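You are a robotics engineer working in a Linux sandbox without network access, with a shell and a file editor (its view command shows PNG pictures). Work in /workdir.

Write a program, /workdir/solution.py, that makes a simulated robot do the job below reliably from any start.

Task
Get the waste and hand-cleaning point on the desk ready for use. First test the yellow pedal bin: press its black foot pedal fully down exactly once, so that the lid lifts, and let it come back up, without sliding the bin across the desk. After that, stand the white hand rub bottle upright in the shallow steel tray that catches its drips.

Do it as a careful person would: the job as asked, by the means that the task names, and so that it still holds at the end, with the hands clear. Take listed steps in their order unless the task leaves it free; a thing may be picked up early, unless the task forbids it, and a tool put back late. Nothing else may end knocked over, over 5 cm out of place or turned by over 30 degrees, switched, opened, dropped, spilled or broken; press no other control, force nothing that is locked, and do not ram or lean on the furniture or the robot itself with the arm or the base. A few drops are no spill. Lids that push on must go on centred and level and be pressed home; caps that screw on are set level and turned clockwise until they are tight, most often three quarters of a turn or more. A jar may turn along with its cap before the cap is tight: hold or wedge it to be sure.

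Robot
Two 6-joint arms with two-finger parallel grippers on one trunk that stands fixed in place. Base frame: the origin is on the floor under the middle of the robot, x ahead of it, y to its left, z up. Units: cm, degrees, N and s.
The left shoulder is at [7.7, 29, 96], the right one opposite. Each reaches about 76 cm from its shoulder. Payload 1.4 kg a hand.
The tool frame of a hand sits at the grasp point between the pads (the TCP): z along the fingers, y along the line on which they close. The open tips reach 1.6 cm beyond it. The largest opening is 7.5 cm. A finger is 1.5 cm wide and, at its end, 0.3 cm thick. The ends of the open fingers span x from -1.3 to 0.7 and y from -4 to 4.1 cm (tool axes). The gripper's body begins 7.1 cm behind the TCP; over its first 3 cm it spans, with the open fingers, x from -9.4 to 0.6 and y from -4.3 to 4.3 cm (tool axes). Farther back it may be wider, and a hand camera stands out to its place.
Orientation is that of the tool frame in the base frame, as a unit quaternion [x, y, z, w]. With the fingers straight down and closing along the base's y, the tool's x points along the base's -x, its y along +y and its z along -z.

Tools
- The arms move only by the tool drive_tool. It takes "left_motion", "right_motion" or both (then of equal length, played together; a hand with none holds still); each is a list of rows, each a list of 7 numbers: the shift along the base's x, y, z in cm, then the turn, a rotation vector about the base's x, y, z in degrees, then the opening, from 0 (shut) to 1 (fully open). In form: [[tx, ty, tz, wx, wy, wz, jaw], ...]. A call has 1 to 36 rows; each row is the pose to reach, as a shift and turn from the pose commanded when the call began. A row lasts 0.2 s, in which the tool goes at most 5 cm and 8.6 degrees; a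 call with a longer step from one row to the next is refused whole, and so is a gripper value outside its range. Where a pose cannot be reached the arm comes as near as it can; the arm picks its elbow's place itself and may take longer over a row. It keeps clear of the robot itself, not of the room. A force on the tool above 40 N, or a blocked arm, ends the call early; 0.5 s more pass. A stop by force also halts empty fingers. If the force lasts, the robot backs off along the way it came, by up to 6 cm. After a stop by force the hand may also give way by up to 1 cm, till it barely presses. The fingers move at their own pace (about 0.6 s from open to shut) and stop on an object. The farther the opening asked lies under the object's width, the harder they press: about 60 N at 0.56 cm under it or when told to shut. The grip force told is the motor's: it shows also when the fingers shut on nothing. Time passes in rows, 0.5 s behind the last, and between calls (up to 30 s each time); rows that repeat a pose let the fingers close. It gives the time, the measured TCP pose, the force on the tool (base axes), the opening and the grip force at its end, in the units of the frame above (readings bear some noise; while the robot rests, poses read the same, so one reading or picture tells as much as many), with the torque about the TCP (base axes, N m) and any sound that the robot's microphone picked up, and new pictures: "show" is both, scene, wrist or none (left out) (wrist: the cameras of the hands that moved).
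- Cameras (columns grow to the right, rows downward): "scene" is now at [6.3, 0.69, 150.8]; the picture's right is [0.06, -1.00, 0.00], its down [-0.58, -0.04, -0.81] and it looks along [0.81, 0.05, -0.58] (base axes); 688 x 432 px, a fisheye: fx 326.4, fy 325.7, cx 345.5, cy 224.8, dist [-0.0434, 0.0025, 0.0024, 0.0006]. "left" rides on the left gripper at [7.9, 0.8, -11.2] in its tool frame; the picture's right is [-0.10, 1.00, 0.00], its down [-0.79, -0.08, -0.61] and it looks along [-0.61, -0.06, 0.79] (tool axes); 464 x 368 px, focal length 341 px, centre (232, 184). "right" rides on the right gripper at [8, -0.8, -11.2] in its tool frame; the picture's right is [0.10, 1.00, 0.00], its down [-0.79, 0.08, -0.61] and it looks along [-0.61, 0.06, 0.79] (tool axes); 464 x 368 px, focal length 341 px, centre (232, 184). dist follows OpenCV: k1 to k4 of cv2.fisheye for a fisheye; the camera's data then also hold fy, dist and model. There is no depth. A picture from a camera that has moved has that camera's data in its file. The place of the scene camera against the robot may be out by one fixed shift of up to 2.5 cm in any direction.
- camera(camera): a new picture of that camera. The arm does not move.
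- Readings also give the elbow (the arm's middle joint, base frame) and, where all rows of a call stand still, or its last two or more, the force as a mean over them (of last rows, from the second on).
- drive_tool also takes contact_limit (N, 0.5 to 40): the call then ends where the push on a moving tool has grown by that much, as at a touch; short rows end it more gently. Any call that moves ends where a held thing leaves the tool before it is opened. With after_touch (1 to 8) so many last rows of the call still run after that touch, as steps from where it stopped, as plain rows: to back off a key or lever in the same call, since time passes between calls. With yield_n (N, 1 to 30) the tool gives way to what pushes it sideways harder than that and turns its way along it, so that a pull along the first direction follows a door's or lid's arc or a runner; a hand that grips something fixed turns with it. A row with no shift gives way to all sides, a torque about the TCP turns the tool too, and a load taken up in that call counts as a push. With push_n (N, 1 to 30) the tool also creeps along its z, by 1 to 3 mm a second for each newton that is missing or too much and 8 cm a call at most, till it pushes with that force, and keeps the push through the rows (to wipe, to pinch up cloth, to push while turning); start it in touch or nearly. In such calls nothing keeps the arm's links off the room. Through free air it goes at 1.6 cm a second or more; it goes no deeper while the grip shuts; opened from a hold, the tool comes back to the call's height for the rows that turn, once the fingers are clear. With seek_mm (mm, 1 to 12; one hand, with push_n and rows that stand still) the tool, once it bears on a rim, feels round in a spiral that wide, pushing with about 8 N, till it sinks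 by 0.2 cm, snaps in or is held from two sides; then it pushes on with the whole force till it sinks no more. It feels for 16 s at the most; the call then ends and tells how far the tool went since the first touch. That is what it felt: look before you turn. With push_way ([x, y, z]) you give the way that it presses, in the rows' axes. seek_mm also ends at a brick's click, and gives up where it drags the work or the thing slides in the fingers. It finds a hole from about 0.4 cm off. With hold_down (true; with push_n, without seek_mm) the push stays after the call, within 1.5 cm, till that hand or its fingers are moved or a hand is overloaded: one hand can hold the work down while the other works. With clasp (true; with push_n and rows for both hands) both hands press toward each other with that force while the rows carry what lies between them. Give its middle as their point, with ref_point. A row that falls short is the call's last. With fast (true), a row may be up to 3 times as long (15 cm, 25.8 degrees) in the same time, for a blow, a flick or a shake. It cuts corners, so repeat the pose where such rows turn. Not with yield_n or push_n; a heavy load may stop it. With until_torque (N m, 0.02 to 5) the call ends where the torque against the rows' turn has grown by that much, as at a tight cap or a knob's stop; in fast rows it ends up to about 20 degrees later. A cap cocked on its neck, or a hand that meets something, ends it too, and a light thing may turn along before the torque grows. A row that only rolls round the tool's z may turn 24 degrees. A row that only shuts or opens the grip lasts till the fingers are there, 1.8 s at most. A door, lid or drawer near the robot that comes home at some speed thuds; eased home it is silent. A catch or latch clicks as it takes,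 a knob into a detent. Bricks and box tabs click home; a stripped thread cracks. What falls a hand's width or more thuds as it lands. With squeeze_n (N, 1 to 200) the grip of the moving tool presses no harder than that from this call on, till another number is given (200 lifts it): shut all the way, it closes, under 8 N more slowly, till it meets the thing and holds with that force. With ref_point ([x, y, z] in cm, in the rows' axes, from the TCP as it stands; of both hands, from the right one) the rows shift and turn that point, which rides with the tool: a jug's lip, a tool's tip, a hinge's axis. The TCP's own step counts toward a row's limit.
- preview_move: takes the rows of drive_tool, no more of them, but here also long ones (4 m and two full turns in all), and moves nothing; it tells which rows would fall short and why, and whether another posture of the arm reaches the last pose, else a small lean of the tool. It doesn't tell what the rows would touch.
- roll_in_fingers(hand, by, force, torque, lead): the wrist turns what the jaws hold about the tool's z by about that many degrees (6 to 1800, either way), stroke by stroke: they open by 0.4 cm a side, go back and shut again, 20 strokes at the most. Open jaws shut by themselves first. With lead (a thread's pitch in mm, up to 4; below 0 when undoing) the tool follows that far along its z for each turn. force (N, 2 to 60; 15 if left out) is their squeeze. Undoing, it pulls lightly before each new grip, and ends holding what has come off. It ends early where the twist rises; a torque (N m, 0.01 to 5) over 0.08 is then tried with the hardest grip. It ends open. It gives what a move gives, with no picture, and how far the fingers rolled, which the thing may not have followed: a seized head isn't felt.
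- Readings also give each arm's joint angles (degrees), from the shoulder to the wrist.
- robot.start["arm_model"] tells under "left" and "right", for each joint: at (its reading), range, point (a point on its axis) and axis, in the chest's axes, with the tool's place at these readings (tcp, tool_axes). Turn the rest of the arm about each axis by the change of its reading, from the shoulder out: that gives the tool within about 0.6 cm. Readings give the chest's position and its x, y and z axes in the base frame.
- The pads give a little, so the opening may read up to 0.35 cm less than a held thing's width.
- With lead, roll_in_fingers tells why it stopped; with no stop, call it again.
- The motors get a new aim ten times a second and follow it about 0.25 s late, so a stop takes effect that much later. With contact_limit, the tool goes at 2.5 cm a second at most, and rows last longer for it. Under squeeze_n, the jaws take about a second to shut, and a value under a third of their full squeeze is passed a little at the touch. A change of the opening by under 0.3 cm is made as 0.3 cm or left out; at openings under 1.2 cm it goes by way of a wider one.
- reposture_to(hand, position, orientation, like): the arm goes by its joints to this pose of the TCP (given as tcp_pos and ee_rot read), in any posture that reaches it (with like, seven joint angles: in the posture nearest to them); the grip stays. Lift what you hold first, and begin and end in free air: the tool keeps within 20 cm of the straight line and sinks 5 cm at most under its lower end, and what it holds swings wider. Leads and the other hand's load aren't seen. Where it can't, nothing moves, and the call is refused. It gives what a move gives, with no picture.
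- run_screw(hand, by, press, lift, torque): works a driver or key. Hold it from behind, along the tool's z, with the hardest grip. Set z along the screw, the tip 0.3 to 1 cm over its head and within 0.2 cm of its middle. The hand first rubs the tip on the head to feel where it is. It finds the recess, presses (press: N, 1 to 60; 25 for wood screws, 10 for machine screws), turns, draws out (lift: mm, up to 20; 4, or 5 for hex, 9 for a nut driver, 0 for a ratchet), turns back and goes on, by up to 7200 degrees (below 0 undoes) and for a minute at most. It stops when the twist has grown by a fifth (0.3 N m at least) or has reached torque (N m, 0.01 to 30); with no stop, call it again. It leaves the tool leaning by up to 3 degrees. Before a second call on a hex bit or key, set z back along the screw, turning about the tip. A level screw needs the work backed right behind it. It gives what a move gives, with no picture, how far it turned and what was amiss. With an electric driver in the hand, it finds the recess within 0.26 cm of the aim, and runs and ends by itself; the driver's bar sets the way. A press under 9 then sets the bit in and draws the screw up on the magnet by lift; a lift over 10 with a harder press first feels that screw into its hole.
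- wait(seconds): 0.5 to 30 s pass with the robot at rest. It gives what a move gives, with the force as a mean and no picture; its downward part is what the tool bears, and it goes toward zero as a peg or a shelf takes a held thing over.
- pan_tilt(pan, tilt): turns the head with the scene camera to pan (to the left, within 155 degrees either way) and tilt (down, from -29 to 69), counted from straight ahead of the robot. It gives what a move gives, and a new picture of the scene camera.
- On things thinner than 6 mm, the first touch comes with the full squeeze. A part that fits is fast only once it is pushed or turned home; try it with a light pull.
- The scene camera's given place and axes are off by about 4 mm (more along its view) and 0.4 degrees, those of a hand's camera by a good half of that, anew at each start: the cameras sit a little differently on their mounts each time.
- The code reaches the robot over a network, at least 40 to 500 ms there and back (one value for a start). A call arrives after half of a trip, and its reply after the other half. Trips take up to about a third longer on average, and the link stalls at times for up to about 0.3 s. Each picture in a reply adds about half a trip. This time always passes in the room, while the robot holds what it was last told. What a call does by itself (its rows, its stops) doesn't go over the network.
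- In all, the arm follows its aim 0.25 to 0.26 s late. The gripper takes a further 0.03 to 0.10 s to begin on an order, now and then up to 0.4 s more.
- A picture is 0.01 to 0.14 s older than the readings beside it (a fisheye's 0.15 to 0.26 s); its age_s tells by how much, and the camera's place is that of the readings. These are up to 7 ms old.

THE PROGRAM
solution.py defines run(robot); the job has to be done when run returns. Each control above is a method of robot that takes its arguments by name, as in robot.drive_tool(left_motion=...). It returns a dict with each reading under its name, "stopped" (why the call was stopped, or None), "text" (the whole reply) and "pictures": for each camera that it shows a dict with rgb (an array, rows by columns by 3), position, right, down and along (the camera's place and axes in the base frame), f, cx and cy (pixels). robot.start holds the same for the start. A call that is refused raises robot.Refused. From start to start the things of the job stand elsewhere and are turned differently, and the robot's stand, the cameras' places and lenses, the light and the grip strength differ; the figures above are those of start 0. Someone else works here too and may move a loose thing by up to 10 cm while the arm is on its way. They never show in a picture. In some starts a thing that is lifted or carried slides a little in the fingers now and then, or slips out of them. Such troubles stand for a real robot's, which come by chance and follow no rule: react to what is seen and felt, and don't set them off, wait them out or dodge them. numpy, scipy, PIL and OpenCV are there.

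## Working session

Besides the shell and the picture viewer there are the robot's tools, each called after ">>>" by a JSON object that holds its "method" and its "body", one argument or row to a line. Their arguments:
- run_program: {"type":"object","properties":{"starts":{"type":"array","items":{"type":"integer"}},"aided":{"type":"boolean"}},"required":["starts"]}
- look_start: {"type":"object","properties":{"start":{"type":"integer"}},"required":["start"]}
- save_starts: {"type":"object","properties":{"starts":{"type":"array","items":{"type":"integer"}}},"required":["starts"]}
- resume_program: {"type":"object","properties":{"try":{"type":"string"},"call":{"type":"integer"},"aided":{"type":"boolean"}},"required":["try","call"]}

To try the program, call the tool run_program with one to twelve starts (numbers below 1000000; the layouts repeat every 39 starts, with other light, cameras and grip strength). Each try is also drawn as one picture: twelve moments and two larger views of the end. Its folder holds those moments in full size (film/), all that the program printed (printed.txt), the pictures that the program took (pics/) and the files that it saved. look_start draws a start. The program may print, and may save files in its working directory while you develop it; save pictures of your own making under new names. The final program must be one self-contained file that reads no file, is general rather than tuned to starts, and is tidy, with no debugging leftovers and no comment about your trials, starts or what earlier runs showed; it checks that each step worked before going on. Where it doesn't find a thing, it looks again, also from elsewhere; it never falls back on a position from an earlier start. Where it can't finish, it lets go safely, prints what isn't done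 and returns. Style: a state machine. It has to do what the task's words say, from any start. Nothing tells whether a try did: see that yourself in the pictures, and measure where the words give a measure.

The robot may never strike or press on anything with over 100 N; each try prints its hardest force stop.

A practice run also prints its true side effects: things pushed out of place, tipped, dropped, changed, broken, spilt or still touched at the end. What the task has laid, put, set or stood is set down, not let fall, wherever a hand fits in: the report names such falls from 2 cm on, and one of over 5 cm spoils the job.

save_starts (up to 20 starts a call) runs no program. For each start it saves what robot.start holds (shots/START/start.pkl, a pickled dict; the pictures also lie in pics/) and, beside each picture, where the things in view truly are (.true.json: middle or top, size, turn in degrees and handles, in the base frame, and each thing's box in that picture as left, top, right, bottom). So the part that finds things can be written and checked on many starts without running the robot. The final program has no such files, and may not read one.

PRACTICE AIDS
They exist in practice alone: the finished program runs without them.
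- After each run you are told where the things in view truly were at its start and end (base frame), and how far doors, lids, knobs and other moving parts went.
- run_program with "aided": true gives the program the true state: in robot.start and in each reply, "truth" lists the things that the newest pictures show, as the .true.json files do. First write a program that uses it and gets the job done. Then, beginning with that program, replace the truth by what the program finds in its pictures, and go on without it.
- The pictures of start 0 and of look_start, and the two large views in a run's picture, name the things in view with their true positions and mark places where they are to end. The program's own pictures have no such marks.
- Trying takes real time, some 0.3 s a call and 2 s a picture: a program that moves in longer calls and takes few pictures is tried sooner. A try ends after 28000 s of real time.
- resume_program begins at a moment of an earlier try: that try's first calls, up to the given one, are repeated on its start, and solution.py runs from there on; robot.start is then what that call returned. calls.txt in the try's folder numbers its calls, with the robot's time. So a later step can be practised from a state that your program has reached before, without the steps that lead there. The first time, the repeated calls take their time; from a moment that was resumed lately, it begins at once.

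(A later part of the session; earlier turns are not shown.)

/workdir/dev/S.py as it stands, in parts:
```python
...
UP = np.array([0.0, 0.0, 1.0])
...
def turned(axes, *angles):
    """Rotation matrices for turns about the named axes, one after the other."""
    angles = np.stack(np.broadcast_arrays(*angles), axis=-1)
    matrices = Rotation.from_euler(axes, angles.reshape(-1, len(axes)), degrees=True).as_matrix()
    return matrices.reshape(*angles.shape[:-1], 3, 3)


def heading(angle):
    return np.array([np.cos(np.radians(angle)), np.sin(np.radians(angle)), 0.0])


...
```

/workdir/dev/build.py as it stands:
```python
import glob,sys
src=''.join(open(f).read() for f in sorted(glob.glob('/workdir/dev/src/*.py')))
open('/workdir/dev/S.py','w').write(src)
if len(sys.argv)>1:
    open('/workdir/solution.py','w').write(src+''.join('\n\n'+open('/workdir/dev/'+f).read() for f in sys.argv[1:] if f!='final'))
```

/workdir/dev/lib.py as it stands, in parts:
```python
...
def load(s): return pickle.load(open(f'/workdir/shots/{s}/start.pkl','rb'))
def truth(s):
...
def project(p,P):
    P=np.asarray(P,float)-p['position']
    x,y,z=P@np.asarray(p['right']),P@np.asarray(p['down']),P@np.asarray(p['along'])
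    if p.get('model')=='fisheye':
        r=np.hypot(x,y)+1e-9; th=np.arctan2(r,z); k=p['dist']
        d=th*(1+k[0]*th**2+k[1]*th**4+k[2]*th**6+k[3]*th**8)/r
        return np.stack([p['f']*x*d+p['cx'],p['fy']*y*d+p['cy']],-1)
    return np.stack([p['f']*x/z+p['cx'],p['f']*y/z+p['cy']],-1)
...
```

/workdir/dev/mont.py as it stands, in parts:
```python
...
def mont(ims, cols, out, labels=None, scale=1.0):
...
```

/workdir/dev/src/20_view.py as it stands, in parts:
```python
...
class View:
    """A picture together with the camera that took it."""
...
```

View /workdir/view/z.png

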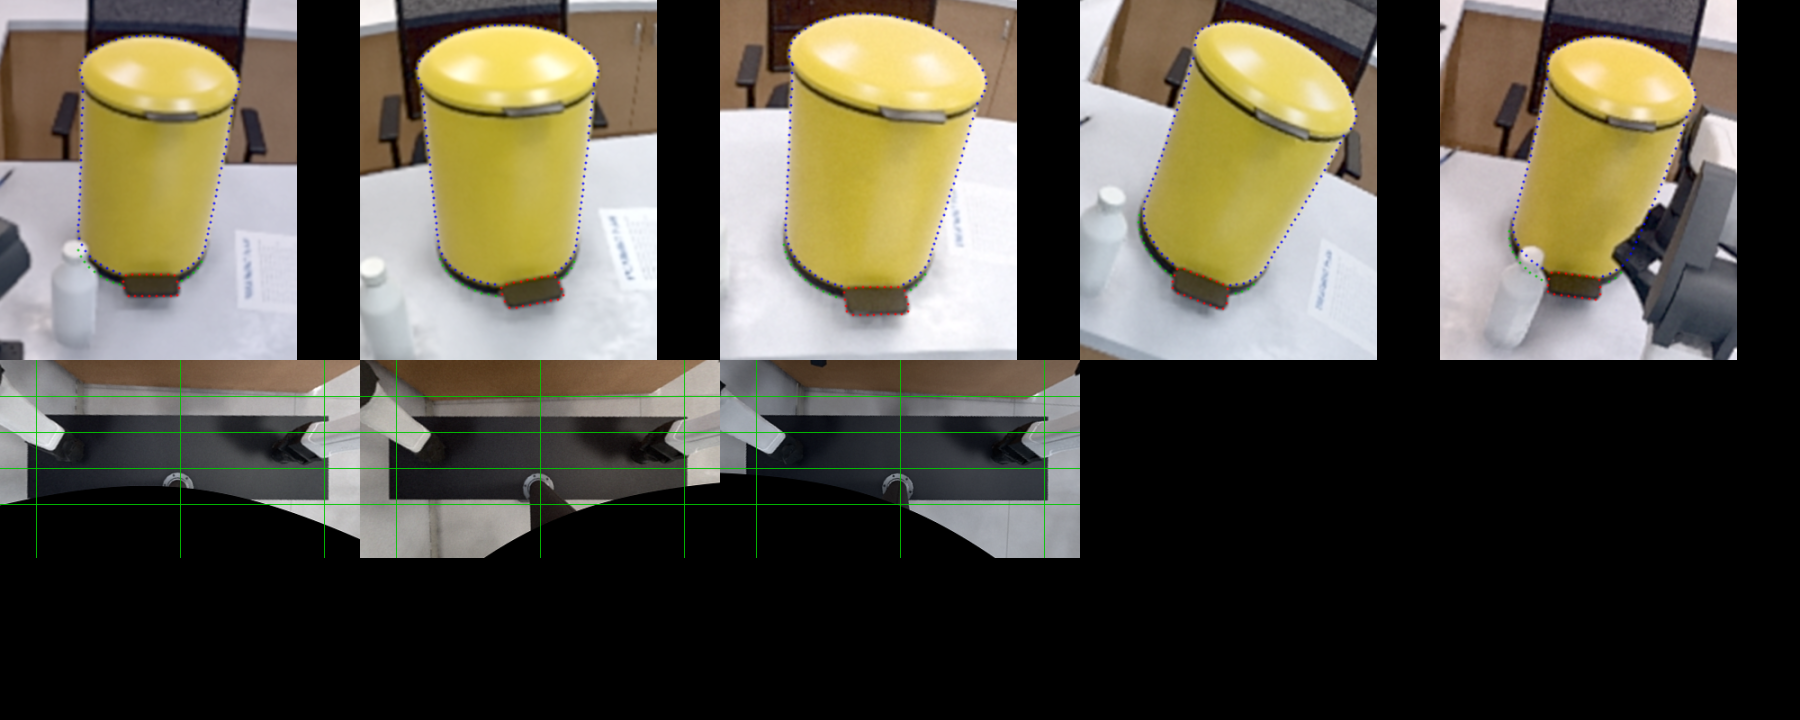

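```bash
cd /workdir
cd dev; cat > src/10_kin.py <<'E'
# ---------------------------------------------------------------- the arms' geometry

# Joint order: swing, shoulder, elbow, wrist pitch, wrist yaw, wrist roll.
SHOULDER_OUT, UPPER_ARM, FOREARM, WRIST = 2.0, 26.4, np.array([24.5, 0.0, 6.0]), 7.4
TCP_IN_WRIST = np.array([4.4, 0.0, 16.63])
FINGERTIP = np.array([0.0, 0.0, 1.6])
LEVEL_TOOL = np.array([[0.0, 0.0, 1.0], [0.0, 1.0, 0.0], [-1.0, 0.0, 0.0]])
JOINT_LOW = np.array([-140.0, -70.0, 22.0, -84.0, -80.0, -112.0])
JOINT_HIGH = np.array([140.0, 112.0, 165.0, 84.0, 80.0, 112.0])
STIFFNESS = np.array([80.0, 80.0, 80.0, 11.0, 10.0, 10.0])  # N m per radian

# Balls (x, y, z, radius) in the tool frame that fill out one finger, the gripper and its camera.
FINGER_BALLS = np.array([[-0.3, 0.2, 0.9, 0.8], [-0.4, 0.4, -1.2, 1.1], [-0.9, 0.8, -3.6, 1.5],
                         [-0.9, 1.0, -6.0, 1.6], [-3.4, 1.0, -6.0, 1.6]])
BODY_BALLS = np.array([[x, y, -8.2, 1.2] for x in (-8.4, -5.7, -3.0, -0.4) for y in (-3.3, 0.0, 3.3)]
                      + [[x, y, -11.0, 1.8] for x in (-7.6, -4.4, -1.2) for y in (-3.8, 0.0, 3.8)]
                      + [[-4.4, 0.0, z, 3.3] for z in (-14.0, -17.0)])
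CAMERA_BALLS = np.array([[8.5, 0.0, -12.0, 2.1], [5.5, 0.0, -12.3, 1.0], [2.5, 0.0, -12.6, 1.0]])


def tool_axes(yaw, pitch, roll=0.0):
    """Tool orientation with the fingers heading along yaw and pitch degrees below level."""
    return turned("ZYX", yaw, pitch, roll) @ LEVEL_TOOL


class Chain:
    """The kinematics of one arm. Postures are arrays of joint angles and may be stacked."""

    def __init__(self, start, side):
        self.side, self.sign = side, 1.0 if side == "left" else -1.0
        points = np.array(start["arm_model"][side]["point"]) + start["chest position"]
        self.base = np.array([points[0, 0], points[0, 1], points[1, 2]])

    def posture(self, reply):
        swing, shoulder, _, elbow, pitch, yaw, roll = reply[self.side + "_joint angles"]
        return np.array([-self.sign * swing, shoulder, elbow, pitch, self.sign * (yaw - 90), -self.sign * roll])

    def frames(self, posture):
        """Origins and axes of the links from the turret to the tool."""
        swing, shoulder, elbow, pitch, yaw, roll = np.moveaxis(posture, -1, 0)
        axes = [turned("Z", swing), turned("ZY", swing, shoulder), turned("ZY", swing, shoulder + elbow - 90),
                turned("ZY", swing, shoulder + elbow - 90 + pitch)]
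        axes.append(axes[3] @ turned("Z", yaw))
        axes.append(axes[4] @ turned("X", roll) @ LEVEL_TOOL)
        links = [SHOULDER_OUT * axes[0][..., 0], UPPER_ARM * axes[1][..., 2], axes[2] @ FOREARM,
                 WRIST * axes[3][..., 0], axes[5] @ TCP_IN_WRIST]
        return self.base + np.cumsum([0 * links[0], *links], axis=0), axes

    def tool(self, posture):
        origins, axes = self.frames(posture)
        return origins[5], axes[5]

    def solve(self, position, rotation):
        """The posture for a tool pose; NaN where there is none."""
        wrist = position - rotation @ TCP_IN_WRIST - self.base
        swing = np.degrees(np.arctan2(wrist[..., 1], wrist[..., 0]))
        local = turned("Z", -swing) @ rotation @ LEVEL_TOOL.T
        pitch = np.arctan2(-local[..., 2, 0], local[..., 0, 0])
        yaw = np.arcsin(np.clip(local[..., 1, 0], -1, 1))
        roll = np.arctan2(-local[..., 1, 2], local[..., 1, 1])
        out = np.hypot(wrist[..., 0], wrist[..., 1]) - SHOULDER_OUT - WRIST * np.cos(pitch)
        up = wrist[..., 2] + WRIST * np.sin(pitch)
        fore = np.linalg.norm(FOREARM)
        cosine = (out ** 2 + up ** 2 - UPPER_ARM ** 2 - fore ** 2) / (2 * UPPER_ARM * fore)
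        bend = np.arccos(np.where(np.abs(cosine) < 1, cosine, np.nan))
        shoulder = np.arctan2(out, up) - np.arctan2(fore * np.sin(bend), UPPER_ARM + fore * np.cos(bend))
        elbow = bend + np.arctan2(FOREARM[2], FOREARM[0])
        rest = np.degrees([shoulder, elbow, pitch - shoulder - elbow + np.pi / 2, yaw, roll])
        posture = np.stack([swing, *rest], axis=-1)
        return np.where(allowed(posture)[..., None], posture, np.nan)

    def torques(self, posture, push, at):
        """Joint torques (N m) with which the tool point `at` exerts the force `push`."""
        origins, axes = self.frames(posture)
        point = origins[5] + axes[5] @ at
        hinges = [axes[0][..., 2], axes[1][..., 1], axes[2][..., 1], axes[3][..., 1], axes[4][..., 2], axes[4][..., 0]]
        return np.stack([np.sum(np.cross(point - origins[min(k, 4)], push) * hinge, axis=-1)
                         for k, hinge in enumerate(hinges)], axis=-1) / 100

    def balls(self, posture, opening):
        """Centres and radii of balls that fill out the arm; those of the two fingers come first."""
        origins, axes = self.frames(posture)
        finger = FINGER_BALLS + [0, opening / 2, 0, 0]
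        hand = np.concatenate([finger, finger * [1, -1, 1, 1], BODY_BALLS,
                               CAMERA_BALLS + [0, 0.8 * self.sign, 0, 0]])
        links = [(5, hand),
                 (3, np.array([[0, -1.5, 0, 3.8], [0, 1.5, 0, 3.8], [3.5, 0, 3.5, 3.2], [7.4, 0, 5.8, 3.7]])),
                 (2, np.array([[x, 0, 6.0, 3.4] for x in range(6, 23, 4)] + [[2, 0, 4, 4.6], [0, 0, 0, 5.2]])),
                 (1, np.array([[0, 0, z, 3.6] for z in range(0, 22, 4)]))]
        centres = [origins[k][..., None, :] + balls[:, :3] @ np.swapaxes(axes[k], -1, -2) for k, balls in links]
        return np.concatenate(centres, axis=-2), np.concatenate([balls[:, 3] for _, balls in links])

    def parked(self, swing):
        """The arm folded over its shoulder, clear of everything on the desk."""
        return self.solve(self.base + 26 * heading(swing) + 6 * UP, tool_axes(swing, 45))


def allowed(posture):
    return np.all((posture > JOINT_LOW) & (posture < JOINT_HIGH), axis=-1)


E
python3 build.py; cat > t6.py <<'E'
from vis import *
import lib
sh=pickle.load(open('shifts.pkl','rb')); ims=[]
L=pickle.load(open('../runs/004_start0/log.pkl','rb')); st=lib.load(0)
items=[(r,sh[0]*.7) for t,r in L if 'scene' in r['pictures']][1:]+[(lib.load(14),sh[14]*.7)]
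for r,s in items:
    v=View(r['pictures']['scene'],s); im=cv2.resize((255*(v.rgb[...,::-1]/255)**.6).astype(np.uint8),None,fx=2,fy=2)
    for h in('left','right'):
        c=Chain(st,h); q=c.posture(r); p,R=c.tool(q); print((p-r[h+'_tcp_pos']),np.abs(c.solve(p,R)-q).max().round(3),end='; ')
        C,rad=c.balls(q,r[h+'_gripper_width'])
        for x,k in zip(C,rad): cv2.circle(im,tuple((v.project(x)*2).astype(int)),int(2*326*k/np.linalg.norm(x-v.eye)),(0,255,0),1)
    ims.append(im[250:800,620:1376] if len(ims)<3 else im[150:700,300:1056])
mont(ims,2,'../view/z.png')
E
python3 t6.py
```

```text
[-0.02 -0.02 -0.06] 0.0; [ 0.02 -0.01 -0.  ] 0.0; [-0.02 -0.02 -0.06] 0.0; [-0.    0.01 -0.03] 0.0; [-0.02 -0.02 -0.06] 0.0; [ 0.03 -0.03 -0.04] 0.0; [-0.01 -0.03  0.01] nan; [ 0.02  0.03 -0.03] 0.0; 
```

View /workdir/view/z.png

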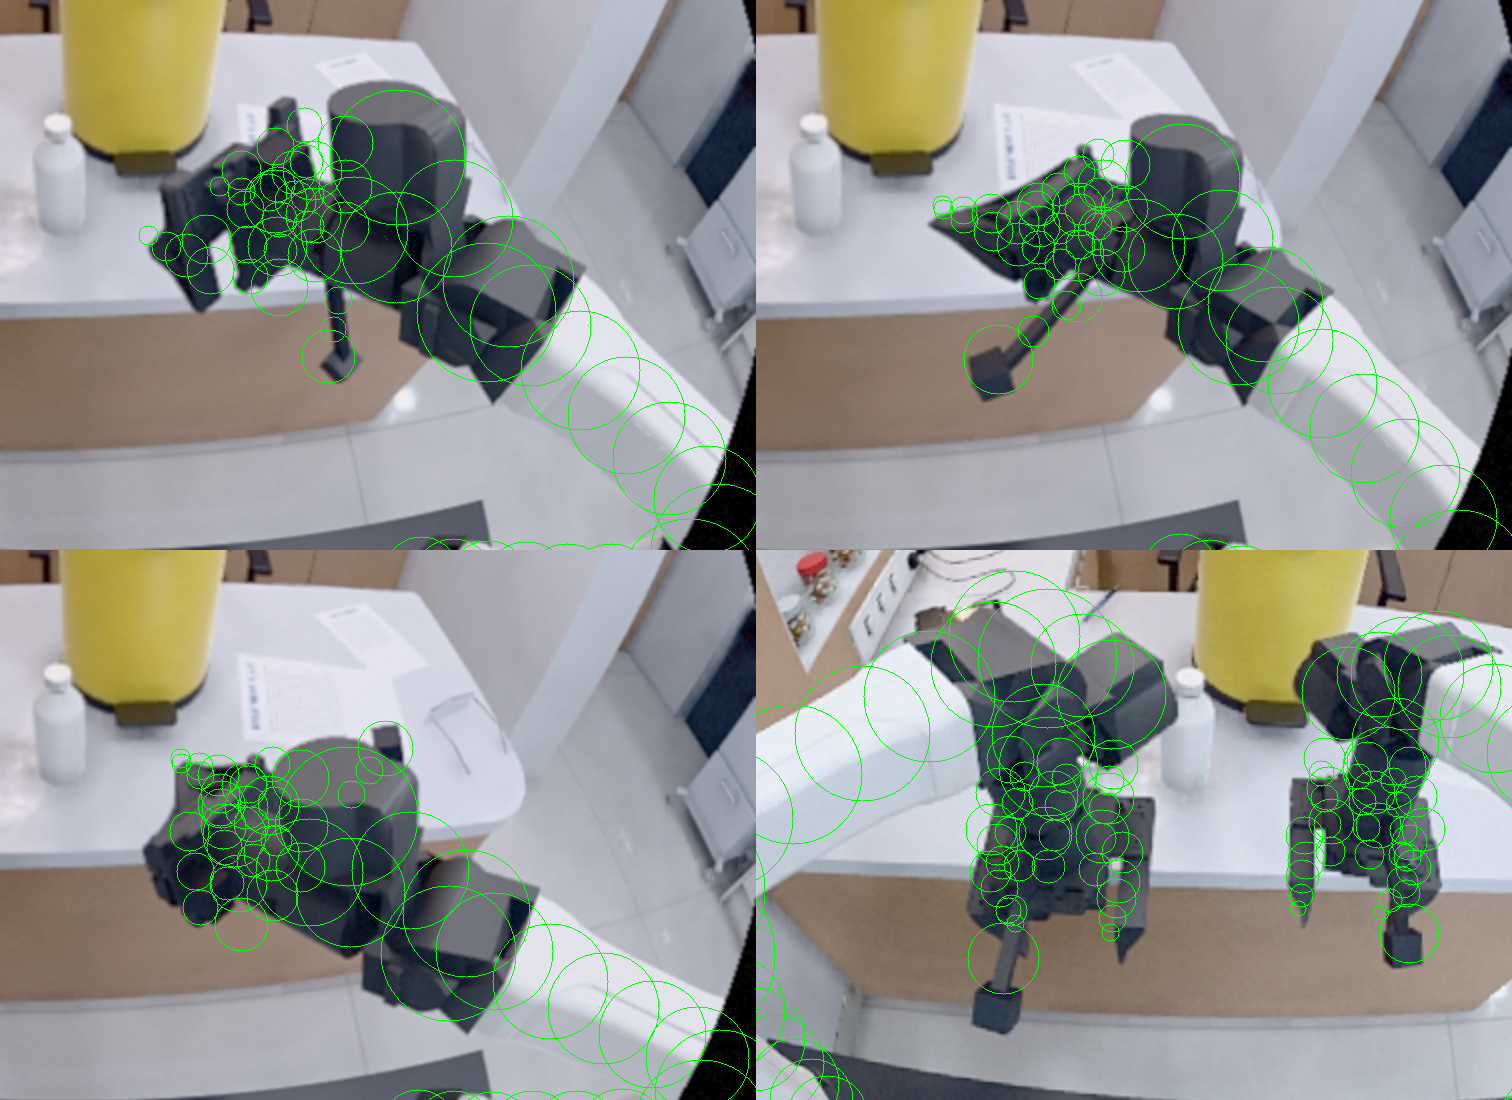

